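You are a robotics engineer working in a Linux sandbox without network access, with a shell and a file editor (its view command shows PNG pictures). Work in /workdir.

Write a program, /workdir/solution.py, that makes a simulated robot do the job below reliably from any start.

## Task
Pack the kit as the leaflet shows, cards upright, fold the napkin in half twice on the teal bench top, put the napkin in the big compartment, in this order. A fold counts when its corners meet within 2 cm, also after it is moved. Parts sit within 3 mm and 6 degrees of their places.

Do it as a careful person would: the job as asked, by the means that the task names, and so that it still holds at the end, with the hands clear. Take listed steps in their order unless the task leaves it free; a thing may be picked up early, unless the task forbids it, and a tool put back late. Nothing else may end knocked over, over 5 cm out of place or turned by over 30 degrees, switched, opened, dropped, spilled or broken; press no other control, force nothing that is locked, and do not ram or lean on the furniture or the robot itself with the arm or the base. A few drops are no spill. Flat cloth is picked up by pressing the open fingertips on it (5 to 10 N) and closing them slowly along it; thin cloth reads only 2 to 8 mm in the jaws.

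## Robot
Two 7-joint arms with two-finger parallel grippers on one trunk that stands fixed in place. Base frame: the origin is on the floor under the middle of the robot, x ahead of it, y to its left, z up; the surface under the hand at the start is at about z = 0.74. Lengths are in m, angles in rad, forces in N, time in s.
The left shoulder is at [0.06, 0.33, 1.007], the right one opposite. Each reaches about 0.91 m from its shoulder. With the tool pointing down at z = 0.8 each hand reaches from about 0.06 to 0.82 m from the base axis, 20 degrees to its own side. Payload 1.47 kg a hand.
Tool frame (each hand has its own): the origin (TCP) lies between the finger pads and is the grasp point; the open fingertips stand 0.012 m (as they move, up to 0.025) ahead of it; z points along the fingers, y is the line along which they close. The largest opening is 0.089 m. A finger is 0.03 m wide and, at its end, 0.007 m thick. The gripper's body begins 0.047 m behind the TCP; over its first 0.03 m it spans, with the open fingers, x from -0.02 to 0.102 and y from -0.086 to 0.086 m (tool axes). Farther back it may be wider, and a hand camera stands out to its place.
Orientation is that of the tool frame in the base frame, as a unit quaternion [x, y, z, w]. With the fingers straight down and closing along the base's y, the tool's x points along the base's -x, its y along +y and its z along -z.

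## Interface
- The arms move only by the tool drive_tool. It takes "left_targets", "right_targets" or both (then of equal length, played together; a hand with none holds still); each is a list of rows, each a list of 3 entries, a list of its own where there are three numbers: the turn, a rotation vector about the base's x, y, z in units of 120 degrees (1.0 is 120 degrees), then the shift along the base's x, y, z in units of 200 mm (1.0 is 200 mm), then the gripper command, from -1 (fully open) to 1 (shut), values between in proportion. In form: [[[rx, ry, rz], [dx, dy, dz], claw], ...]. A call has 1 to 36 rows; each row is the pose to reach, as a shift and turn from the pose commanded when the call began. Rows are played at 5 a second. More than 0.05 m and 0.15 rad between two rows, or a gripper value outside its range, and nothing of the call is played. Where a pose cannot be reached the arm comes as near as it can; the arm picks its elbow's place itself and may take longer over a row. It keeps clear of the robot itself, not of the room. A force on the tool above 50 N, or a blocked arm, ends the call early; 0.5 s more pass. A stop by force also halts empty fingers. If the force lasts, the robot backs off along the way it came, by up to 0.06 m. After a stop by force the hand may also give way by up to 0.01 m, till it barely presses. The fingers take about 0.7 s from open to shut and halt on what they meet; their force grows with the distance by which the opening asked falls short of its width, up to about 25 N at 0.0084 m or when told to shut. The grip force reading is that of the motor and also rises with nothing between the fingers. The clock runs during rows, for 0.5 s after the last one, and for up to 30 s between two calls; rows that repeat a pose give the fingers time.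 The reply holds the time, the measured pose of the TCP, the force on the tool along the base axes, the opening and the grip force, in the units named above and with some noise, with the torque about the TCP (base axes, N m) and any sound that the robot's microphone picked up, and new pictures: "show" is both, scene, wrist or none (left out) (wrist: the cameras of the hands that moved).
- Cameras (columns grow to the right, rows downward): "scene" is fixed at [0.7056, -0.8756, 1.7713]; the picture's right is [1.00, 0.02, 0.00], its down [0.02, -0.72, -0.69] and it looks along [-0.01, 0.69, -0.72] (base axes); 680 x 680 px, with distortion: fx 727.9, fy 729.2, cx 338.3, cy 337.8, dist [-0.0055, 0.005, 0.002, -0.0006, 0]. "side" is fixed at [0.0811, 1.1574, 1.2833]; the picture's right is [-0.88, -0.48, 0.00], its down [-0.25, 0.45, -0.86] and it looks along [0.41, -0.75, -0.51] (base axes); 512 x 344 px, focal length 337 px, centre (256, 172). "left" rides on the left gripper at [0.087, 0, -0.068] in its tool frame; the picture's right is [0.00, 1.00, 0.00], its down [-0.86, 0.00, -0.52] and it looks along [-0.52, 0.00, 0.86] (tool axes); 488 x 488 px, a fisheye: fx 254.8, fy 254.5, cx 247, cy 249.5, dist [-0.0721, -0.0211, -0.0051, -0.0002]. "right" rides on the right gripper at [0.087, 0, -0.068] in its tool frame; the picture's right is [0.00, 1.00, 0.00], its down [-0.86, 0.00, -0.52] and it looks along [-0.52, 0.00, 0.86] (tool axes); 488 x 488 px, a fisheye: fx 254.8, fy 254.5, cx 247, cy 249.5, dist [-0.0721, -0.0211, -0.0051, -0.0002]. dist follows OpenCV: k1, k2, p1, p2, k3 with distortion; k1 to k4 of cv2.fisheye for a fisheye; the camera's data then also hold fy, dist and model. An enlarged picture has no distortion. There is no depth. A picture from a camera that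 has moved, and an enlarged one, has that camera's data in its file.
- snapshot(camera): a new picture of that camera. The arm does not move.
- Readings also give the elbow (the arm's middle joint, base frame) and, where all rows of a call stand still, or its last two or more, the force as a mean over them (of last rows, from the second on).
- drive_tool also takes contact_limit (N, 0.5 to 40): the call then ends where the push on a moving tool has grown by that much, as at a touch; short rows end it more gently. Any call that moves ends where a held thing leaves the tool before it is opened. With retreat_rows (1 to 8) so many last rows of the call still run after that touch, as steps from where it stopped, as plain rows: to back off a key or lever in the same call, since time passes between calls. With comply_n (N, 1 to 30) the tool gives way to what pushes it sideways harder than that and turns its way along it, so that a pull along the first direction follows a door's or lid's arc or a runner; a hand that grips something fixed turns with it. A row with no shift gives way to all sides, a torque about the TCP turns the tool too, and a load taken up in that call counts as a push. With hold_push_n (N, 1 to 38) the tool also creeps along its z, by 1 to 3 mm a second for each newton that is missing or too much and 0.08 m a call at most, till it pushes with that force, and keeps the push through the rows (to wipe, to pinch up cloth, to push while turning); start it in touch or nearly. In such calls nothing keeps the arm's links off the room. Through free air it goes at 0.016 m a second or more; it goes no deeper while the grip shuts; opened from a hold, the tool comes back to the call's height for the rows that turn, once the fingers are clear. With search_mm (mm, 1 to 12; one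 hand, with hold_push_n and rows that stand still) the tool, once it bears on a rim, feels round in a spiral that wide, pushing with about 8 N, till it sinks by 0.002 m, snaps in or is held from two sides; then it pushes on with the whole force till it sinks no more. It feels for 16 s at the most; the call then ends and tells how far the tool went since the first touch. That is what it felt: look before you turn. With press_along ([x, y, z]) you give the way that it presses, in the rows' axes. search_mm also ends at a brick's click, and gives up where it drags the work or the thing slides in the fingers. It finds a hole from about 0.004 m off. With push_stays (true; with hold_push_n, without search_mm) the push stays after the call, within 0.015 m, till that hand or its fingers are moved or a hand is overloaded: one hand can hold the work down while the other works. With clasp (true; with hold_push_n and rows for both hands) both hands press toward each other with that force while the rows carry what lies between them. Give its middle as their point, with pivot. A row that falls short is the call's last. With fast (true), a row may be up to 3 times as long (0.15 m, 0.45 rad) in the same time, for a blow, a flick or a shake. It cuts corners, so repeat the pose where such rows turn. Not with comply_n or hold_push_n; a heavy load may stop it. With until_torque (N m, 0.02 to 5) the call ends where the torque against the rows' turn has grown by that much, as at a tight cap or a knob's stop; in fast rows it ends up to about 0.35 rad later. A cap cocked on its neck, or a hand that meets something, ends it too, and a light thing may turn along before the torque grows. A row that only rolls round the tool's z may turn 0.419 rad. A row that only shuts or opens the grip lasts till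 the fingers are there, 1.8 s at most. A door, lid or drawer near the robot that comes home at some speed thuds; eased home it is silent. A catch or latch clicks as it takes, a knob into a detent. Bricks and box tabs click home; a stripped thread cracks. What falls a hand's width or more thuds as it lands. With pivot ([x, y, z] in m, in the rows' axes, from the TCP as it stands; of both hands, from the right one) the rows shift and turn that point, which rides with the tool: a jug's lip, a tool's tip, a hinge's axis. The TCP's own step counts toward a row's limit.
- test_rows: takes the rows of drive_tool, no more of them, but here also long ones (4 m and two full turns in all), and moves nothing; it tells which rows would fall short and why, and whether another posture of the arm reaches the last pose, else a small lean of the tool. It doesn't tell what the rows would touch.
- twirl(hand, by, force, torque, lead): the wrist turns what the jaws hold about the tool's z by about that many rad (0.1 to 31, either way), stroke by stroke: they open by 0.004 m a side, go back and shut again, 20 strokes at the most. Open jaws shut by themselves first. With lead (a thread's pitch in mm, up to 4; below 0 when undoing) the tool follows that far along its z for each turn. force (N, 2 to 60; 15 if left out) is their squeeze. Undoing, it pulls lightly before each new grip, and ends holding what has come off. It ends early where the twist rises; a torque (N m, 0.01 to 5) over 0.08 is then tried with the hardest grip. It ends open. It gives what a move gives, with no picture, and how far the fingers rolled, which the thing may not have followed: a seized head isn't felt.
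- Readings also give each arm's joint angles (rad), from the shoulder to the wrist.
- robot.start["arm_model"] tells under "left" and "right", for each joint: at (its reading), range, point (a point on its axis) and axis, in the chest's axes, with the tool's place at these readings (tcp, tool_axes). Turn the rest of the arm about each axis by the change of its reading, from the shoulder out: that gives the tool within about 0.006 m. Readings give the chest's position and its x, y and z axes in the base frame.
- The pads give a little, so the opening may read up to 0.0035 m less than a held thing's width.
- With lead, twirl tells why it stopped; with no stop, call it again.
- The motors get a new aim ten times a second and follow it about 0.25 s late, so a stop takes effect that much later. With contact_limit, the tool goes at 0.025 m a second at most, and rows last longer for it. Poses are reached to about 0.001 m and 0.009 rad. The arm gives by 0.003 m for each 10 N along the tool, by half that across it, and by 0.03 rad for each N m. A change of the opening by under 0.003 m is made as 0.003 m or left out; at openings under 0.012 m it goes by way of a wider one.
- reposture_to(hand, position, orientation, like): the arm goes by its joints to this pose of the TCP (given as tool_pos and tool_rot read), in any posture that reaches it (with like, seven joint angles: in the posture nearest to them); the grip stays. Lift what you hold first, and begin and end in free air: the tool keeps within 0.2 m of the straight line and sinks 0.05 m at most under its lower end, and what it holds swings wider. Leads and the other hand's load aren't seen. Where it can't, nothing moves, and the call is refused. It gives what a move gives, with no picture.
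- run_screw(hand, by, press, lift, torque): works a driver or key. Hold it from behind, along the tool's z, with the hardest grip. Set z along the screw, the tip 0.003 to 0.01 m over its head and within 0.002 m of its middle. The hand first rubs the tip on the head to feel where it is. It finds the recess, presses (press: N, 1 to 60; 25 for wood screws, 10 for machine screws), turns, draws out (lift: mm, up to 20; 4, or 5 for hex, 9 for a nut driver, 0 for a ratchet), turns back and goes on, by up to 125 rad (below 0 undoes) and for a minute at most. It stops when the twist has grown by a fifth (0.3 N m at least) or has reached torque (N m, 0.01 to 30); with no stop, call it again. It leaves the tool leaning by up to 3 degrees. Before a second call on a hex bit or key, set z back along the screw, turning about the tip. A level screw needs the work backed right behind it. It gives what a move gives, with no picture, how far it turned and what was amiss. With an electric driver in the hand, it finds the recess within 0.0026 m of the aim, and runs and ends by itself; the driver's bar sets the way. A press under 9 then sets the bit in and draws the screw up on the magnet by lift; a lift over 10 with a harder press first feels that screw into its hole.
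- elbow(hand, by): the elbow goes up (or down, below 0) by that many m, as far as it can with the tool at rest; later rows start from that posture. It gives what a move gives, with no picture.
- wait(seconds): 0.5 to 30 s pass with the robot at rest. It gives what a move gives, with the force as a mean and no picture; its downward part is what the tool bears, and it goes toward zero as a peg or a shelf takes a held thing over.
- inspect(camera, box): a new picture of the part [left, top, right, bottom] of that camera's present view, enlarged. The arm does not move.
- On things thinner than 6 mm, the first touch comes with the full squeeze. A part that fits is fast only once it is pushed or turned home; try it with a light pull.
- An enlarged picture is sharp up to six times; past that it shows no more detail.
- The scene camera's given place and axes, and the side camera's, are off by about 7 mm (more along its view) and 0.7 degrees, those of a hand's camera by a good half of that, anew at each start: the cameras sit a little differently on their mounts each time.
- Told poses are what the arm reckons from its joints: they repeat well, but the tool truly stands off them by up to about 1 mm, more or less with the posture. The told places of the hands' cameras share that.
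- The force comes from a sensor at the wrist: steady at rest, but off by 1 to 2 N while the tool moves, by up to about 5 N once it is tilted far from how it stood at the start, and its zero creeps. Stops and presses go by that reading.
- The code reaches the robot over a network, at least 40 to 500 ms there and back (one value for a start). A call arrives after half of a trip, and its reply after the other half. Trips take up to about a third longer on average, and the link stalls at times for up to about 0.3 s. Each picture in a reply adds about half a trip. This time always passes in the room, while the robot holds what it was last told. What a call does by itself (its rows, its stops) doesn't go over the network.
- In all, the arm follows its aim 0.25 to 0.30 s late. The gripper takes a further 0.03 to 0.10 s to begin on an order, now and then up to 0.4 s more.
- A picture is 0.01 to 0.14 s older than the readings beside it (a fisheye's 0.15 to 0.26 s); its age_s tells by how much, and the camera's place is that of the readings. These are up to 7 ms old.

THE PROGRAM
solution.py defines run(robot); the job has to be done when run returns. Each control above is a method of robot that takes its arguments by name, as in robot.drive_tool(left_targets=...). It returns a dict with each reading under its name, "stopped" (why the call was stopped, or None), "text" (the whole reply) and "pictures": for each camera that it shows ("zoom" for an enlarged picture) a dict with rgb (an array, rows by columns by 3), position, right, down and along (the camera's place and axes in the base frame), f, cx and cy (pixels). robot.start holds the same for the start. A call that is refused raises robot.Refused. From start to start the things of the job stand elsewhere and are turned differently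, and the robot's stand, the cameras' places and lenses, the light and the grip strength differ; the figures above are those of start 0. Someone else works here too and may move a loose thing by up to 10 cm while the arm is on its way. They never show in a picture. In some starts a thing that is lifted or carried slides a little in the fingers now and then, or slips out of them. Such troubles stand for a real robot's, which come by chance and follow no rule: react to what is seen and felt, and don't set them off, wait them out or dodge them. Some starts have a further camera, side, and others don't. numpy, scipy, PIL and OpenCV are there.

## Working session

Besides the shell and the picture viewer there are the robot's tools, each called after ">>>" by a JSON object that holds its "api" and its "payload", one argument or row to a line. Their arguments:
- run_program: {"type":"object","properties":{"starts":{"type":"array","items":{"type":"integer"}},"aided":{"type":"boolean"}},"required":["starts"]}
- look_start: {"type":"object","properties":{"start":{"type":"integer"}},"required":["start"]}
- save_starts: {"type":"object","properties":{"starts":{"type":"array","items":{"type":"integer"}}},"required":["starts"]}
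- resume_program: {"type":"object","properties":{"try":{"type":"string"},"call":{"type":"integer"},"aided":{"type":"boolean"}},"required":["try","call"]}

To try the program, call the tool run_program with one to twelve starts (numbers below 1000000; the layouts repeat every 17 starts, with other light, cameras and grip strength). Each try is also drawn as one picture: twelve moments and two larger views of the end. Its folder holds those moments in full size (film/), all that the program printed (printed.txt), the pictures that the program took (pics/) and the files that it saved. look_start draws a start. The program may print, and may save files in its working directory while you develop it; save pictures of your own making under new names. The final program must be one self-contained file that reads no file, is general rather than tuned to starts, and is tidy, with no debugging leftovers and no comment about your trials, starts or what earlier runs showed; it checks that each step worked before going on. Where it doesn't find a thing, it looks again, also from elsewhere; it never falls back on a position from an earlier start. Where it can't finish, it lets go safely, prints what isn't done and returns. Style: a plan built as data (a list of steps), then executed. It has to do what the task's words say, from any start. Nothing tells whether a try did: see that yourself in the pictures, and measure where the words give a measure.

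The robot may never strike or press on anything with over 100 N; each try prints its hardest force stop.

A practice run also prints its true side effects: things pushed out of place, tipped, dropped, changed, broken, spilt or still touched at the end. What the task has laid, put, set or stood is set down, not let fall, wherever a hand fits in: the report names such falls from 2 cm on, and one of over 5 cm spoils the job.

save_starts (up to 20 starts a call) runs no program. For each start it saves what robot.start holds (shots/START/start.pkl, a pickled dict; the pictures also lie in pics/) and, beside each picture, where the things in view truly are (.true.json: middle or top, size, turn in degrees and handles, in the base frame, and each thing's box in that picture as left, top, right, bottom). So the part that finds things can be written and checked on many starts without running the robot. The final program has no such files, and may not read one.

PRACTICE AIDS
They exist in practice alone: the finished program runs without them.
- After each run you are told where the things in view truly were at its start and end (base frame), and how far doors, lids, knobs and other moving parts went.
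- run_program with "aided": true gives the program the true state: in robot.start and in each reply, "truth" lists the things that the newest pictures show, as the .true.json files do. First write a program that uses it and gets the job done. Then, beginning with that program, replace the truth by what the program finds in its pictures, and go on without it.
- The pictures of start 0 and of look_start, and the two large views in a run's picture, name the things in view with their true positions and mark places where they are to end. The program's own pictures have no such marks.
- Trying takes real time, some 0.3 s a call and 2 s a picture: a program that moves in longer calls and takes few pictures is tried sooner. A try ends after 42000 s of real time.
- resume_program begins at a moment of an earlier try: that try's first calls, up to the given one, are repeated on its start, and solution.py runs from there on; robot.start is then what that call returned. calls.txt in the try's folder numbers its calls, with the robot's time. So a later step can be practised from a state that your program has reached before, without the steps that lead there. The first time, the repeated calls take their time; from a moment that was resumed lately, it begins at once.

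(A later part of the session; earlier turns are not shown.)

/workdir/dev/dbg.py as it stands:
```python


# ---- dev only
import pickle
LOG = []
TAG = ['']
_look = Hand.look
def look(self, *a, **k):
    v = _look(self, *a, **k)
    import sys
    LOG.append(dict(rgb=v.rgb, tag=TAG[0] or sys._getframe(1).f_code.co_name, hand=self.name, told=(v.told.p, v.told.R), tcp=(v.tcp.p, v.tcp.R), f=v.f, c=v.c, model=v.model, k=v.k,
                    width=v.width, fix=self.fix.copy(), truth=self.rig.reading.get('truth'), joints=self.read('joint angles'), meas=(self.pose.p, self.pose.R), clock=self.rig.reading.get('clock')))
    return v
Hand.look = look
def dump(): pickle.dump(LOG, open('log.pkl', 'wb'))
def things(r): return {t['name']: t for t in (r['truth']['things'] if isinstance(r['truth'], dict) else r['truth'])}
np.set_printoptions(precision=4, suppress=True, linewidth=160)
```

```bash
cd /workdir && ls dev && wc -l dev/p*.py && cat b.sh
```

```text
base.py
cal.py
core.py
dbg.py
e1.py
e2.py
e3.py
e4.py
e5.py
e6.py
e7.py
e8.py
e_calib.py
fitgeo.py
fix006.pkl
k1.py
k2.py
k3.py
lib.py
mkresume.py
nap.py
p0_base.py
p1_hand.py
p2_edges.py
p3_kit.py
p4_parts.py
p5_plan.py
p6_pack.py
p7_napkin.py
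p8_fold.py
pk.py
plan_t.py
rect.py
res.py
show.py
  218 dev/p0_base.py
  179 dev/p1_hand.py
  191 dev/p2_edges.py
  102 dev/p3_kit.py
  162 dev/p4_parts.py
   86 dev/p5_plan.py
  301 dev/p6_pack.py
   56 dev/p7_napkin.py
  170 dev/p8_fold.py
   16 dev/pk.py
   20 dev/plan_t.py
 1501 total
#!/bin/bash
# dev build: parts + debug hooks + experiment files
cd /workdir; cat dev/p[0-9]_*.py dev/dbg.py "$@" > solution.py; python3 -m py_compile solution.py
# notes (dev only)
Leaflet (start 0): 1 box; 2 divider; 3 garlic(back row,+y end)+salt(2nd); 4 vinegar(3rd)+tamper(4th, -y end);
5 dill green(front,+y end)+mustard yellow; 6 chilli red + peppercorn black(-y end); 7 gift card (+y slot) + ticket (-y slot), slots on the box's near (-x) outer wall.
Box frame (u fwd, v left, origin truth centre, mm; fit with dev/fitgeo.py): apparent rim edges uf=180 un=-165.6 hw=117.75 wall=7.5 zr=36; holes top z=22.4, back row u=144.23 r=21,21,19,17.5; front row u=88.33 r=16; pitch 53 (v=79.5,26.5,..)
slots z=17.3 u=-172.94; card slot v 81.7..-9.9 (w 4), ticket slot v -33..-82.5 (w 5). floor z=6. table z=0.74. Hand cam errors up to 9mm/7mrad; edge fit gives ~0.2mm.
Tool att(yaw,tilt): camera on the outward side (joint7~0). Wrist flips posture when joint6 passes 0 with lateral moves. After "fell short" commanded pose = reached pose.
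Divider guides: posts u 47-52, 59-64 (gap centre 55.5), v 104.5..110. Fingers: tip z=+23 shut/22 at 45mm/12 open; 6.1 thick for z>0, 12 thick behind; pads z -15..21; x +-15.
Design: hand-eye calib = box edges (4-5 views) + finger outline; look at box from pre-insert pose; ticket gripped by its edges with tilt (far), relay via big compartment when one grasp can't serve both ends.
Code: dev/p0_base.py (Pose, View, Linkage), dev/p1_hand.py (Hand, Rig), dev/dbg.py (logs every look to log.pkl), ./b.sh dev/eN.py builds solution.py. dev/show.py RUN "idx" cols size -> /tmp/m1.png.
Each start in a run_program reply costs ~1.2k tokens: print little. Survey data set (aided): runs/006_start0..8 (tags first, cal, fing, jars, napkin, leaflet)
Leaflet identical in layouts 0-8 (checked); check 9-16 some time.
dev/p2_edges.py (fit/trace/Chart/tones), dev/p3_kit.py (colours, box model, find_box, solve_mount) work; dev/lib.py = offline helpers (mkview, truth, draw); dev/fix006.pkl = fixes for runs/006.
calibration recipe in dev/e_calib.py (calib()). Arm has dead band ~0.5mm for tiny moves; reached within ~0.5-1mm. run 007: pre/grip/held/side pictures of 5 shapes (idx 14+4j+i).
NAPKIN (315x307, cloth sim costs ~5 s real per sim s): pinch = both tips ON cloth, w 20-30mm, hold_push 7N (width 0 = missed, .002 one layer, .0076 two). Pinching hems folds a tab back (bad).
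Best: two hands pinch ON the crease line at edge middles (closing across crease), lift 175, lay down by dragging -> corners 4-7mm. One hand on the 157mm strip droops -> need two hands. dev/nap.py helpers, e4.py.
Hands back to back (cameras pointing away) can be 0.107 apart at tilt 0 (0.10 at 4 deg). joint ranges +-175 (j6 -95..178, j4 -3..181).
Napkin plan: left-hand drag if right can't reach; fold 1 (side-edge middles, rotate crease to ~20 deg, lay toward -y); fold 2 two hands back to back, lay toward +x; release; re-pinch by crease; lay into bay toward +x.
dev/p7_napkin.py (Cloth, find_cloth) good; dev/p8_fold.py (drag + fold 1 work, run 015). Build: ./b.sh dev/cal.py dev/e6.py. Pinch must close ALONG a free edge. Fold 2 pinch (w40, 7.5N) took only the top layer (width .0026).
```

```bash
cd /workdir && cat dev/p0_base.py dev/p1_hand.py
```

```text
from functools import cached_property

import cv2
import numpy as np
from scipy.spatial.transform import Rotation

HANDS = ('left', 'right')
BENCH = 0.74
MM = 0.001
UP = np.array([0.0, 0.0, 1.0])
EYE = np.array([0.087, 0.0, -0.068])      # the hand camera in the tool frame
GAZE = np.array([-0.516, 0.0, 0.857])     # its line of sight
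OPEN = 0.0887
CRUISE = BENCH + 0.2                      # the TCP's least height on its way
rad = np.radians
norm = np.linalg.norm


class Trouble(Exception):
    """A step that cannot be finished."""


class Slipped(Trouble):
    """What was held has left the fingers."""


# ---------------------------------------------------------------- geometry

def turn(vector):
    return cv2.Rodrigues(np.array(vector, float))[0]


def turn_of(matrix):
    return Rotation.from_matrix(matrix).as_rotvec()


def wrap(angle, period=2 * np.pi):
    return (angle + period / 2) % period - period / 2


def heading(angle):
    return np.array([np.cos(angle), np.sin(angle), 0.0])


def bearing(vector):
    return np.arctan2(vector[1], vector[0])


def unit(vectors):
    return vectors / (norm(vectors, axis=-1, keepdims=True) + 1e-12)


class Pose:
    """A place and an attitude; pose @ other chains two, pose(points) maps points."""

    def __init__(self, p=(0, 0, 0), R=np.eye(3)):
        self.p, self.R = np.array(p, float), np.array(R, float)

    def __matmul__(self, other):
        return Pose(self(other.p), self.R @ other.R)

    def __call__(self, points):
        return np.asarray(points, float) @ self.R.T + self.p

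    def __add__(self, shift):
        return Pose(self.p + shift, self.R)

    def inv(self):
        return Pose(-self.p @ self.R, self.R.T)

    def nudged(self, x):
        """Shifted by x[:3] and turned by x[3:], both in its own axes."""
        return self @ Pose(x[:3], turn(x[3:6]))

    def at_height(self, z):
        return Pose([self.p[0], self.p[1], z], self.R)

    def toward(self, other, share):
        return Pose(self.p + share * (other.p - self.p), turn(share * turn_of(other.R @ self.R.T)) @ self.R)

    def gap(self, other):
        return norm(other.p - self.p), norm(turn_of(other.R @ self.R.T))

    @property
    def yaw(self):
        return bearing(self.R[:, 0])


def upright(p, yaw=0.0):
    return Pose(p, turn([0, 0, yaw]))


def tool(p, yaw, tilt=0.0):
    """A tool pose: the camera stands out toward yaw, and the fingers lean that way by tilt."""
    return Pose(p, turn([0, 0, yaw]) @ turn([0, -tilt, 0]) @ np.diag([1.0, -1.0, -1.0]))


def viewpoint(target, yaw, tilt, distance):
    """The tool pose whose camera looks straight at the target."""
    R = tool(target, yaw, tilt).R
    return Pose(np.asarray(target) - R @ (GAZE * distance + EYE), R)


def overhead(target, yaw, height, tilt=0.17):
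    """The tool pose whose camera stands straight over the target."""
    R = tool(target, yaw, tilt).R
    return Pose(np.asarray(target) + height * UP - R @ EYE, R)


def corners(low, high):
    return np.array([[x, y, z] for x in (low[0], high[0]) for y in (low[1], high[1]) for z in (low[2], high[2])])


# ---------------------------------------------------------------- cameras

class View:
    """A picture, its lens, and the poses of the camera and of the hand that took it."""

    def __init__(self, data, hand=None, tcp=None, width=OPEN):
        self.rgb = data['rgb']
        u, _, vt = np.linalg.svd(np.array([data['right'], data['down'], data['along']], float).T)
        self.told = self.eye = Pose(data['position'], u @ vt)
        self.f = np.array([data['f'], data.get('fy', data['f'])])
        self.c = np.array([data['cx'], data['cy']]) - 0.5
        self.model, self.k = data.get('model'), data.get('dist')
        self.hand, self.tcp, self.width = hand, tcp, width

    def bend(self, angle):
        a2 = angle * angle
        return angle * (1 + a2 * (self.k[0] + a2 * (self.k[1] + a2 * (self.k[2] + a2 * self.k[3]))))

    def project(self, points, eye=None):
        eye = eye or self.eye
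        local = (np.asarray(points, float) - eye.p) @ eye.R
        xy, z = local[..., :2], local[..., 2:]
        if self.model == 'fisheye':
            r = norm(xy, axis=-1, keepdims=True) + 1e-12
            return xy / r * self.bend(np.minimum(np.arctan2(r, z), 1.35)) * self.f + self.c
        return xy / np.maximum(z, 1e-4) * self.f + self.c

    def inside(self, pixels, margin=3):
        ok = (pixels.min(-1) > margin) & (pixels[..., 0] < self.rgb.shape[1] - 1 - margin)
        ok &= pixels[..., 1] < self.rgb.shape[0] - 1 - margin
        return ok & (norm(pixels - self.c, axis=-1) < 236 - margin) if self.model == 'fisheye' else ok


def sample(image, pixels):
    """The image's values at an array of pixel positions."""
    flat = np.clip(pixels, -9, 9000).reshape(-1, 2).astype(np.float32)
    count = len(flat)
    flat = np.concatenate([flat, np.zeros((-count % 1024 or 1024, 2), np.float32)]).reshape(-1, 1024, 2)
    values = cv2.remap(image, flat, None, cv2.INTER_LINEAR)
    return values.reshape(-1, *image.shape[2:])[:count].reshape(*pixels.shape[:-1], *image.shape[2:])


# ---------------------------------------------------------------- arms

class Linkage:
    """The joints of one arm, to tell which poses it reaches and in which posture."""

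    def __init__(self, model, chest):
        self.zero = np.array(model['at'])
        self.limits = np.array(model['range'])
        self.points = chest(model['point'])
        self.axes = unit(np.array(model['axis'])) @ chest.R.T
        self.tcp = chest @ Pose(model['tcp'], np.array(model['tool_axes']).T)
        self.shoulder = self.points[0]

    def forward(self, joints):
        """The tool's pose, and the points and axes of the joints."""
        R, p, points, axes = np.eye(3), np.zeros(3), [], []
        for point, axis, angle in zip(self.points, self.axes, joints - self.zero):
            points.append(R @ point + p)
            axes.append(R @ axis)
            R = R @ turn(axis * angle)
            p = points[-1] - R @ point
        return Pose(p, R) @ self.tcp, np.array(points), np.array(axes)

    def spare(self, pose):
        """How much reach is left at this pose, with the wrist on the shoulder's side."""
        way = self.shoulder - pose([0, 0, -0.247])
        along = way @ pose.R[:, 2]
        return 0.649 - np.hypot(along, norm(way - along * pose.R[:, 2]) - 0.076)

    def azimuth(self, point):
        return bearing(np.asarray(point) - self.shoulder)

    def eased(self, pose, spare=0.015):
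        """The pose, leaning about the fingertips away from the shoulder as far as the reach needs."""
        tips, leaning = pose([0, 0, 0.023]), pose
        axis = heading(self.azimuth(pose.p) - np.pi / 2)
        for angle in np.arange(0.01, 0.9, 0.01):
            if self.spare(leaning) >= spare:
                break
            leaning = Pose(tips, turn(angle * axis)) @ (pose + -tips)
        return leaning

    def swing(self, pose):
        """How far the hand is turned from pointing its camera away from the shoulder."""
        return wrap(pose.yaw - self.azimuth(pose.p))

    def posture(self, pose):
        """Joint angles for the pose with the elbow up and the wrist unflipped, or None."""
        start = self.azimuth(pose.p)
        joints = np.array([start * self.axes[0, 2], 0.2, 0, 1.6, 0, 1.2, -self.swing(pose)])
        weights = np.array([1, 1, 0.6, 1, 0.6, 1, 1.5])
        for step in range(70):
            now, points, axes = self.forward(joints)
            error = np.concatenate([pose.p - now.p, 0.3 * turn_of(pose.R @ now.R.T)])
            if step > 35 and norm(error) < 1e-4:
                inside = (joints > self.limits[:, 0] + 0.12) & (joints < self.limits[:, 1] - 0.12)
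                return joints if inside.all() else None
            J = np.vstack([np.cross(axes, now.p - points).T, 0.3 * axes.T]) * weights
            inverse = J.T @ np.linalg.inv(J @ J.T + 2e-4 * np.eye(6))
            wish = -0.3 * joints * [0, 0, 1, 0, 1, 0, 0] * (step < 35)
            change = weights * (inverse @ (error - J @ wish) + wish)
            joints = joints + change * min(1, 0.3 / (abs(change).max() + 1e-9))
        return None


def claw_for(width):
    return float(np.clip(1 - 2 * width / 0.0893, -1, 1))


def easing(count):
    shares = np.arange(1, count + 1) / count
    return shares - 0.2 * np.sin(2 * np.pi * shares) / (2 * np.pi)


def between(start, goals, pace, arm=0.2):
    """Poses from start through the goals, at most pace apart, easing in and out of each leg."""
    poses = []
    for goal in goals:
        length, angle = start.gap(goal)
        count = int(np.ceil(1.2 * max(length / pace, angle / min(0.14, pace / arm), 1e-6)))
        poses += [start.toward(goal, share) for share in easing(count)]
        start = goal
    return poses


def row(start, pose, claw):
    return [(turn_of(pose.R @ start.R.T) / rad(120)).tolist(), ((pose.p - start.p) / 0.2).tolist(), float(claw)]


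class Hand:
    """One arm with its gripper and camera."""

    def __init__(self, rig, name):
        start = rig.robot.start
        self.rig, self.robot, self.name = rig, rig.robot, name
        chest = Pose(start['chest position'], np.array(start['chest axes']).T)
        self.arm = Linkage(start['arm_model'][name], chest)
        self.side = 1 if name == 'left' else -1
        self.rest = tool([0.4, 0.6 * self.side, 1.05], 0.6 * self.side, 0.1)
        self.claw = -1.0
        self.lens = View(start['pictures'][name])
        self.mount = self.pose.inv() @ self.lens.told
        self.fix = np.zeros(6)

    def read(self, what):
        return np.array(self.rig.reading[f'{self.name}_{what}'])

    @property
    def pose(self):
        return Pose(self.read('tool_pos'), Rotation.from_quat(self.read('tool_rot')).as_matrix())

    @property
    def width(self):
        return float(self.read('gripper_width'))

    def play(self, poses, claws=None, **options):
        return self.rig.play({self: poses}, {self: claws} if claws is not None else {}, **options)

    def move(self, *goals, pace=0.045, hold=0, **options):
        return self.play(between(self.pose, goals, pace) + [goals[-1]] * hold, **options)

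    def route(self, goal, height=CRUISE):
        """Three stations to the goal: up clear of the bench, half way round, and over the goal."""
        first, last = (pose.at_height(max(pose.p[2], height)) for pose in (self.pose, goal))
        half = first.toward(last, 0.5)
        swings = self.arm.swing(first), self.arm.swing(last)
        if abs(swings[0] - swings[1]) > 2:
            half = tool(half.p, self.arm.azimuth(half.p) + np.mean(swings))
        return [self.arm.eased(pose) for pose in (first, half, last)]

    def go(self, goal, hold=0):
        """Takes the empty hand to the goal, and leaves the arm there in a plain posture."""
        stopped = self.rig.go({self: goal}, hold)
        return self.unwind(goal) if stopped or self.wound else None

    @property
    def wound(self):
        joints = self.read('joint angles')
        return abs(joints[0]) > 2.3 or joints[1] < -0.7 or abs(joints[4]) > 2.1

    def unwind(self, goal):
        """Rises, takes a plain posture well over the goal, and comes down on it."""
        high = self.arm.eased(goal.at_height(max(goal.p[2], BENCH + 0.27)))
        self.move(self.arm.eased(self.pose.at_height(high.p[2])))
        before = self.read('joint angles')
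        ok = self.reposture(high)
        say(' UNWIND', self.name, ok, np.degrees(before).round(), np.degrees(self.read('joint angles')).round())
        return self.move(high, goal, hold=2)

    def grip(self, width):
        """Sets the opening; a width of 0 squeezes with the full force."""
        return self.rig.grip([self], width)

    def reposture(self, pose):
        joints = self.arm.posture(pose)
        if joints is None:
            return False
        try:
            self.rig.note(self.robot.reposture_to(
                hand=self.name, position=pose.p.tolist(), like=joints.tolist(),
                orientation=Rotation.from_matrix(pose.R).as_quat().tolist()))
        except self.robot.Refused:
            return False
        return True

    def park(self):
        if self.pose.gap(self.rest)[0] > 0.02:
            self.rig.go({self: self.rest})
        if self.wound or abs(self.read('joint angles')[2]) > 1:
            self.reposture(self.rest)

    def look(self, points=None, pad=5):
        """A new picture from this hand: the whole fisheye, or enlarged round the points."""
        if points is None:
            data = self.rig.note(self.robot.snapshot(camera=self.name))['pictures'][self.name]
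        else:
            pixels = self.lens.project(points, (self.pose @ self.mount).nudged(self.fix))
            middle = np.clip((pixels.min(0) + pixels.max(0)) / 2, 60, 428)
            half = np.clip(np.ptp(pixels, axis=0).max() / 2 + pad, 30, 150)
            box = np.clip([middle - half, middle + half], 0, 488).ravel().astype(int).tolist()
            data = self.rig.note(self.robot.inspect(camera=self.name, box=box))['pictures']['zoom']
        view = View(data, self, None, self.width)
        view.tcp = view.told @ self.mount.inv()
        view.eye = view.told.nudged(self.fix)
        return view


class Rig:
    """The robot with its latest readings."""

    def __init__(self, robot):
        self.robot, self.reading = robot, dict(robot.start)
        self.left, self.right = self.hands = [Hand(self, name) for name in HANDS]

    def other(self, hand):
        return self.left if hand is self.right else self.right

    def note(self, reply):
        self.reading.update(reply)
        return reply

    def play(self, paths, claws, **options):
        """Drives each hand through its poses, one a row; tells why that ended early, if it did."""
        starts = {hand: hand.pose for hand in paths}
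        steps = {hand: [(starts[hand], hand.claw)] for hand in paths}
        for k, poses in enumerate(zip(*paths.values())):
            gaps = np.array([steps[hand][-1][0].gap(pose) for hand, pose in zip(paths, poses)])
            count = int((gaps / [0.049, 0.147]).max()) + 1
            for hand, pose in zip(paths, poses):
                last, claw = steps[hand][-1][0], claws[hand][k] if hand in claws else hand.claw
                steps[hand] += [(last.toward(pose, (j + 1) / count), claw) for j in range(count)]
        for first in range(1, max(map(len, steps.values())), 36):
            rows = {}
            for hand in paths:
                part = steps[hand][first:first + 36]
                rows[hand.name + '_targets'] = [row(starts[hand], pose, claw) for pose, claw in part]
                starts[hand], hand.claw = part[-1]
            reply = self.note(self.robot.drive_tool(**rows, **options))
            short = [str(value) for key, value in reply.items() if 'out of reach' in key]
            if reply['stopped'] or short:
                return reply['stopped'] or 'out of reach: ' + short[0]
        return None

    def move(self, goals, pace=0.045, hold=0, **options):
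        """Moves the hands together, each through its own list of goals."""
        paths = {hand: [hand.pose] for hand in goals}
        for leg in zip(*goals.values()):
            count = max(len(between(paths[hand][-1], [goal], pace)) for hand, goal in zip(goals, leg))
            for hand, goal in zip(goals, leg):
                paths[hand] += [paths[hand][-1].toward(goal, share) for share in easing(count)]
        return self.play({hand: path[1:] + path[-1:] * hold for hand, path in paths.items()}, {}, **options)

    def go(self, goals, hold=0):
        """Takes the hands to their goals over the tops of things."""
        return self.move({hand: hand.route(goal) + [goal] for hand, goal in goals.items()}, hold=hold)

    def grip(self, hands, width, rows=2):
        return self.play({hand: [hand.pose] * rows for hand in hands}, {hand: [claw_for(width)] * rows for hand in hands})

    def carry(self, grips, frames):
        """Takes the hands along with a moving frame, in which grips gives their poses."""
        return self.play({hand: [hand.arm.eased(frame @ grip) for frame in frames] for hand, grip in grips.items()}, {})
```

```bash
cd /workdir && cat dev/p2_edges.py dev/p3_kit.py
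```

```text
# ---------------------------------------------------------------- fitting outlines to pictures

def edge(a, b, outward, sign=0, step=0.004):
    """Rows of point, tangent, outward direction and sign (+1: brighter outward, 0: either)."""
    a, b = np.array(a, float), np.array(b, float)
    count = max(2, int(norm(b - a) / step))
    points = a + (b - a) * ((np.arange(count) + 0.5) / count)[:, None]
    return np.hstack([points, np.tile([*unit(b - a), *outward, sign], (count, 1))])


def ring(centre, radius, sign=0, count=28):
    angles = (np.arange(count) + 0.3) * 2 * np.pi / count
    out = np.stack([np.cos(angles), np.sin(angles), 0 * angles], 1)
    return np.hstack([centre + radius * out, np.cross(UP, out), out, np.full((count, 1), sign)])


def gripper_mask(view):
    """The pixels that the hand's own fingers and body may cover."""
    half = view.width / 2
    tip = fingertip(view.width) + 0.0015
    lumps = [corners([-0.04, -0.05, -0.09], [0.022, 0.05, -0.042])]
    for side in (-1, 1):
        lumps += [corners([-0.0165, half - 0.001, tip - 0.04], [0.0165, half + 0.0082, tip]) * [1, side, 1],
                  corners([-0.012, half, tip - 0.05], [0.012, half + 0.014, tip - 0.018]) * [1, side, 1],
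                  corners([-0.02, half - 0.002, -0.06], [0.02, half + 0.03, tip - 0.036]) * [1, side, 1]]
    return cover(view, [view.tcp(lump) for lump in lumps])


def fingertip(width):
    """How far the fingertips stand ahead of the TCP."""
    return np.sqrt(0.055 ** 2 - (width / 2 - 0.01) ** 2) - 0.031


def tips_at(point, yaw, tilt, width):
    """The tool pose that has the fingertips just on this point."""
    pose = tool(point, yaw, tilt)
    return pose + (0.015 * abs(np.sin(tilt)) * UP - fingertip(width) * pose.R[:, 2])


def cover(view, lumps, mask=None):
    """Marks the pixels covered by convex lumps, each given by its corners."""
    mask = np.zeros(view.rgb.shape[:2], np.uint8) if mask is None else mask
    for lump in lumps:
        lump = np.vstack([lump, (lump + np.roll(lump, 1, 0)) / 2, (lump + np.roll(lump, 2, 0)) / 2])
        ahead = (lump - view.eye.p) @ view.eye.R[:, 2] > 0.01
        if ahead.sum() > 2:
            pixels = np.clip(view.project(lump[ahead]), -4000, 4000)
            cv2.fillConvexPoly(mask, cv2.convexHull(pixels.round().astype(np.int32)), 1)
    return mask


def across(view, rows, eye, mask):
    """The rows of an outline that can be seen, with their pixels, normals and pixels per metre."""
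    pixels = view.project(rows[:, :3], eye)
    along = unit(view.project(rows[:, :3] + 1e-4 * rows[:, 3:6], eye) - pixels)
    normals = along[:, ::-1] * [-1, 1]
    outward = ((view.project(rows[:, :3] + 1e-4 * rows[:, 6:9], eye) - pixels) * normals).sum(1)
    normals *= np.where(outward < 0, -1, 1)[:, None]
    seen = view.inside(pixels, 5) & (sample(mask, pixels) == 0) & ((rows[:, :3] - eye.p) @ eye.R[:, 2] > 0.02)
    scale = view.f[0] / np.median(norm(rows[:, :3] - eye.p, axis=1)) if len(rows) else 1.0
    return rows[seen], pixels[seen], normals[seen], scale


def contrast(change, signs):
    """The strength of an edge from the change of colour over it."""
    either = norm(change, axis=-1) / np.sqrt(3)
    return np.where(signs == 0, either, signs * change.mean(-1))


def trace(view, rows, eye, mask, reach):
    """Looks for the picture's edge within reach (m) of each point of the outline."""
    rows, pixels, normals, scale = across(view, rows, eye, mask)
    reach = max(reach * scale, 2.5)
    step = max(0.5, reach / 16)
    image = cv2.GaussianBlur(view.rgb.astype(np.float32), (0, 0), max(0.7, step))
    offsets = np.arange(-int(reach / step) - 2, int(reach / step) + 3) * step
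    line = pixels[:, None] + normals[:, None] * offsets[:, None]
    sideways = 1.5 * normals[:, None, ::-1] * [-1, 1]
    colours = sum(sample(image, line + k * sideways) for k in (-1, 0, 1)) / 3
    change = (colours[:, 3:] - colours[:, :-3]) * 120 / (colours[:, 3:] + colours[:, :-3] + 60).mean(-1, keepdims=True)
    strength = contrast(change, rows[:, 9:10])
    offsets = (offsets[3:] + offsets[:-3]) / 2
    peaks = strength[:, 1:-1] * (strength[:, 1:-1] >= np.maximum(strength[:, :-2], strength[:, 2:]))
    best = (np.sqrt(np.maximum(peaks, 0)) * np.exp(-(offsets[1:-1] / reach) ** 2)).argmax(1) + 1
    a, b, c = (strength[np.arange(len(best)), best + k] for k in (-1, 0, 1))
    shift = offsets[best] + step * np.clip((a - c) / np.minimum(2 * (a - 2 * b + c), -1e-6), -1, 1)
    weight = np.clip((b - 2.5) / 5, 0, 1) * (b >= np.maximum(a, c))
    return rows[:, :3], pixels + normals * shift[:, None], normals, weight, scale


def fit(terms, spread, reaches, start=None):
    """Finds the small changes x that lay outlines onto the edges in pictures.

    A term is (view, mask, outline, eye): eye(x) is the camera's pose in the outline's frame, and
    outline(eye) the rows to look for. spread tells how far each entry of x may be from zero.
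    Returns x, the share of the outlines that was met, and how many points were in view.
    """
    spread = np.array(spread, float)
    x = np.zeros(len(spread)) if start is None else np.array(start, float)
    for reach in reaches:
        marks = [trace(view, outline(eye(x)), eye(x), mask, reach) for view, mask, outline, eye in terms]
        weights = np.concatenate([mark[3] for mark in marks])
        scales = np.concatenate([np.full(len(mark[3]), mark[4]) for mark in marks])
        if len(weights) < 8:
            return x, 0.0, len(weights)

        def misses(x):
            return np.concatenate([((view.project(mark[0], eye(x)) - mark[1]) * mark[2]).sum(1)
                                   for (view, _, _, eye), mark in zip(terms, marks)])

        miss = misses(x)
        J = np.stack([(misses(x + 1e-5 * e) - miss) / 1e-5 for e in np.eye(len(x))], 1)
        change = np.zeros(len(x))
        for softness in (1, 0.5, 0.25, 0.25):
            w = weights / (1 + ((miss + J @ change) / np.maximum(0.6, softness * reach * scales)) ** 2) ** 2
            change = -np.linalg.solve(J.T @ (J * w[:, None]) + np.diag(spread ** -2), J.T @ (w * miss) + x / spread ** 2)
        x = x + change
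    met = (weights > 0.2) & (abs(miss + J @ change) < np.maximum(1.0, 0.0005 * scales))
    return x, met.mean(), len(met)


# ---------------------------------------------------------------- colours

def tones(view):
    """Each pixel's redness, blueness and brightness in logarithms, relative to the bench top."""
    logs = np.log(cv2.GaussianBlur(view.rgb.astype(np.float32), (0, 0), 0.7) + 10)
    tone = np.dstack([logs[..., 0] - logs[..., 1], logs[..., 2] - logs[..., 1], logs.mean(2)])
    spots = tone[::4, ::4].reshape(-1, 3)
    teal = spots[(spots[:, 0] < -0.2) & (spots[:, 1] > -0.22)]
    return tone - (np.median(teal, 0) if len(teal) > 50 else np.median(spots, 0))


def likeness(tone, colour):
    """From 0 to 1, how well the tones agree with a colour given as ranges."""
    low, high = np.array(colour).T
    return np.exp(-((np.maximum(0, np.maximum(low - tone, tone - high)) / [0.07, 0.07, 0.14]) ** 2).sum(-1))


class Chart:
    """What several views show over a part of the bench, as maps at chosen heights."""

    def __init__(self, views, low, high, cell=0.003):
        self.cell = cell
        xs, ys = (np.arange(low[k], high[k], cell) for k in (0, 1))
        self.grid = np.stack([*np.meshgrid(xs, ys, indexing='ij'), np.full((len(xs), len(ys)), BENCH)], -1)
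        self.views = [(view, tones(view), gripper_mask(view)) for view in views]
        self.layers = {}

    def seen(self, height):
        """For each view, the tones of the cells at this height and which cells it shows."""
        if height not in self.layers:
            self.layers[height] = []
            for view, tone, mask in self.views:
                pixels = view.project(self.grid + height * UP)
                seen = view.inside(pixels) & (sample(mask, pixels) == 0)
                self.layers[height].append((sample(tone, pixels), seen))
        return self.layers[height]

    def layer(self, height, colour):
        """How much the views agree that each cell at this height has the colour."""
        votes = sum(likeness(tone, colour) * seen for tone, seen in self.seen(height))
        count = sum(seen for _, seen in self.seen(height))
        return ((votes / np.maximum(count, 1.15)) ** 2).astype(np.float32)

    def stencil(self, size, yaw):
        """Averages over a disc (one size) or rectangle (two), less a band round it."""
        reach = int((norm(size) / 2 + 0.02) / self.cell)
        spots = np.stack(np.meshgrid(*[np.arange(-reach, reach + 1) * self.cell] * 2, indexing='ij'), -1)
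        if len(size) == 1:
            beyond = norm(spots, axis=-1) - size[0] / 2
        else:
            beyond = (abs(spots @ turn([0, 0, yaw])[:2, :2]) - np.array(size) / 2).max(-1)
        inner = np.clip(0.5 - beyond / self.cell, 0, 1)
        band = (beyond > 0.003) & (beyond < 0.013)
        return (inner / inner.sum() - band / band.sum()).astype(np.float32)

    def guesses(self, patches, count, allowed=None):
        """The likeliest poses of a thing with these patches (height, colour, size), with their scores."""
        yaws = [0.0] if len(patches[0][2]) == 1 else rad(np.arange(-90, 90, 3))
        maps = [self.layer(height, colour) for height, colour, _ in patches]
        scores = np.array([sum(cv2.filter2D(layer, -1, self.stencil(patch[2], yaw), borderType=cv2.BORDER_CONSTANT)
                               for layer, patch in zip(maps, patches)) / len(maps) for yaw in yaws])
        best = scores.max(0) * (1 if allowed is None else allowed)
        found = []
        for _ in range(count):
            cell = np.unravel_index(best.argmax(), best.shape)
            found.append((upright(self.grid[cell], yaws[scores[:, cell[0], cell[1]].argmax()]), float(best[cell])))
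            best[norm(self.grid - self.grid[cell], axis=-1) < 0.02] = -1
        return found


# ---------------------------------------------------------------- the kit

# Colours as ranges of redness, blueness and brightness relative to the bench top.
GREEN = ((0.0, 0.2), (-0.8, -0.38), (-0.1, 0.7))
YELLOW = ((0.38, 0.55), (-1.1, -0.55), (0.2, 0.8))
RED = ((0.85, 1.5), (-0.42, -0.12), (-0.35, 0.3))
BLACK = ((0.28, 0.4), (-0.05, 0.03), (-0.95, -0.25))
WHITE = ((0.22, 0.34), (-0.03, 0.04), (0.7, 1.1))
IVORY = ((0.27, 0.37), (-0.14, -0.07), (0.0, 0.9))
WOOD = ((0.4, 0.53), (-0.3, -0.19), (-0.15, 0.7))
GOLD = ((0.42, 0.58), (-0.92, -0.62), (-0.55, 0.35))
AMBER = ((0.56, 0.9), (-0.6, -0.14), (-0.8, 0.05))
FOREST = ((-0.16, 0.08), (-0.23, -0.14), (-0.95, 0.1))
PAPER = ((0.22, 0.37), (-0.14, 0.04), (0.0, 1.1))
WALNUT = ((0.4, 0.56), (-0.18, -0.07), (-0.8, -0.15))

# The box's frame: x runs toward the holes, y to the left, and z starts on the bench.
FLOOR, TRAY, RIM, LEDGE = 0.006, 0.0222, 0.036, 0.0175
BACK_ROW, FRONT_ROW, PITCH = 0.1442, 0.0883, 0.053
HOLES = ([(BACK_ROW, (1.5 - k) * PITCH, r) for k, r in enumerate((0.021, 0.021, 0.019, 0.0175))]
         + [(FRONT_ROW, (1.5 - k) * PITCH, 0.016) for k in range(4)])
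SLOT_LINE = -0.1729
SLOTS = ((0.0359, 0.0916, 0.004), (-0.0577, 0.0495, 0.005))     # middle, length, width
GUIDE_LINE = 0.0555
BAY = np.array([-0.055, 0.0, FLOOR])                            # the middle of the big compartment
RACK = 0.016                                                    # the height of the cards' racks on the bench
BOX_PATCHES = [(0.03, WOOD, (0.346, 0.236))]


def box_rows():
    far, near, half, wall = 0.18, -0.1656, 0.11775, 0.0075
    rows = [ring([x, y, TRAY], r, 1) for x, y, r in HOLES]
    for x, out in ((far, 1), (near, -1)):
        rows += [edge([x, -0.114, RIM], [x, 0.114, RIM], [out, 0, 0], -1, 0.006),
                 edge([x - out * wall, -0.105, RIM], [x - out * wall, 0.105, RIM], [-out, 0, 0], -1, 0.006)]
    for out in (-1, 1):
        rows.append(edge([near + 0.004, out * half, RIM], [far - 0.004, out * half, RIM], [0, out, 0], -1, 0.006))
        for y, length, width in SLOTS:
            x, end = SLOT_LINE + out * width / 2, y + out * length / 2
            rows += [edge([x, y - length / 2 + 0.002, LEDGE], [x, y + length / 2 - 0.002, LEDGE], [out, 0, 0], 1, 0.003),
                     edge([SLOT_LINE - 0.001, end, LEDGE], [SLOT_LINE + 0.001, end, LEDGE], [0, out, 0], 1, 0.0006)]
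    return np.vstack(rows)


BOX_ROWS = box_rows()


def box_outline(eye):
    """The box's edges that stand out from this place: rims seen against what lies beyond, holes, slots."""
    points, sight = BOX_ROWS[:, :3], eye.p - BOX_ROWS[:, :3]
    at_rim = points + sight * ((RIM - points[:, 2]) / sight[:, 2])[:, None]
    rim = (points[:, 2] == RIM) & ((sight * BOX_ROWS[:, 6:9]).sum(1) < -0.005)
    hole = (points[:, 2] == TRAY) & (at_rim[:, 0] < 0.170) & (abs(at_rim[:, 1]) < 0.108)
    slot = (points[:, 2] == LEDGE) & (at_rim[:, 0] < -0.1675)
    return BOX_ROWS[rim | hole | slot]


def finger_rows(width):
    """The edges of the fingers against the background, in the tool frame."""
    half, tip = width / 2, 0.0187
    rows = []
    for s in (-1, 1):
        rows += [edge([0.015, s * (half + 0.007), tip - 0.014], [0.015, s * (half + 0.007), tip - 0.001], [0, s, 0], 1, 0.0006),
                 edge([0.015, s * (half + 0.0026), tip], [0.015, s * (half + 0.0064), tip], [0, 0, 1], 1, 0.0002)]
    return np.vstack(rows)


def flat(x):
    """A change of (x, y, yaw) as a nudge of a pose."""
    return [x[0], x[1], 0, 0, 0, x[2]]


def find_box(view):
    """The box's pose from one wide picture, or None."""
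    best = (0.45, None)
    mask = gripper_mask(view)
    for pose, _ in Chart([view], (0.2, -0.55), (1.0, 0.45), 0.005).guesses(BOX_PATCHES, 2):
        for half_turn in (0, np.pi):
            guess = pose.nudged(flat([0, 0, half_turn])).nudged(flat([-0.007, 0, 0]))
            term = (view, mask, box_outline, lambda x: guess.nudged(flat(x)).inv() @ view.eye.nudged(x[3:]))
            x, met, count = fit([term], [0.01, 0.01, 0.05] + [0.003] * 6, (0.012, 0.008, 0.005, 0.003))
            if met > best[0] and count > 150:
                best = (met, guess.nudged(flat(x)))
    return best[1]


def solve_mount(views, finger_view, box):
    """The camera's offset from its told place, the box's pose, and how well both outlines were met."""
    def box_eye(k, view):
        return lambda x: box.nudged([*x[6:9], 0, 0, x[9]]).inv() @ view.told.nudged(x[:6] + x[10 + 6 * k:16 + 6 * k])

    spread = [0.005] * 3 + [0.007] * 3 + [0.01, 0.01, 0.0005, 0.03] + ([0.0003] * 3 + [0.0004] * 3) * len(views)
    terms = [(view, gripper_mask(view), box_outline, box_eye(k, view)) for k, view in enumerate(views)]
    x, _, _ = fit(terms, spread, (0.009, 0.007, 0.005, 0.003, 0.002))
    rows, clear = finger_rows(finger_view.width), np.zeros(finger_view.rgb.shape[:2], np.uint8)
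    mount = finger_view.tcp.inv() @ finger_view.told
    terms.append((finger_view, clear, lambda eye: rows, lambda x: mount.nudged(x[:6])))
    x, met, _ = fit(terms, spread, (0.003, 0.002, 0.0015, 0.001), x)
    fingers_met = fit([(finger_view, clear, lambda eye: rows, lambda _: mount.nudged(x[:6]))], [1], [0.001])[1]
    return x[:6], box.nudged([*x[6:8], 0, 0, 0, x[9]]), min(met, fingers_met)
```

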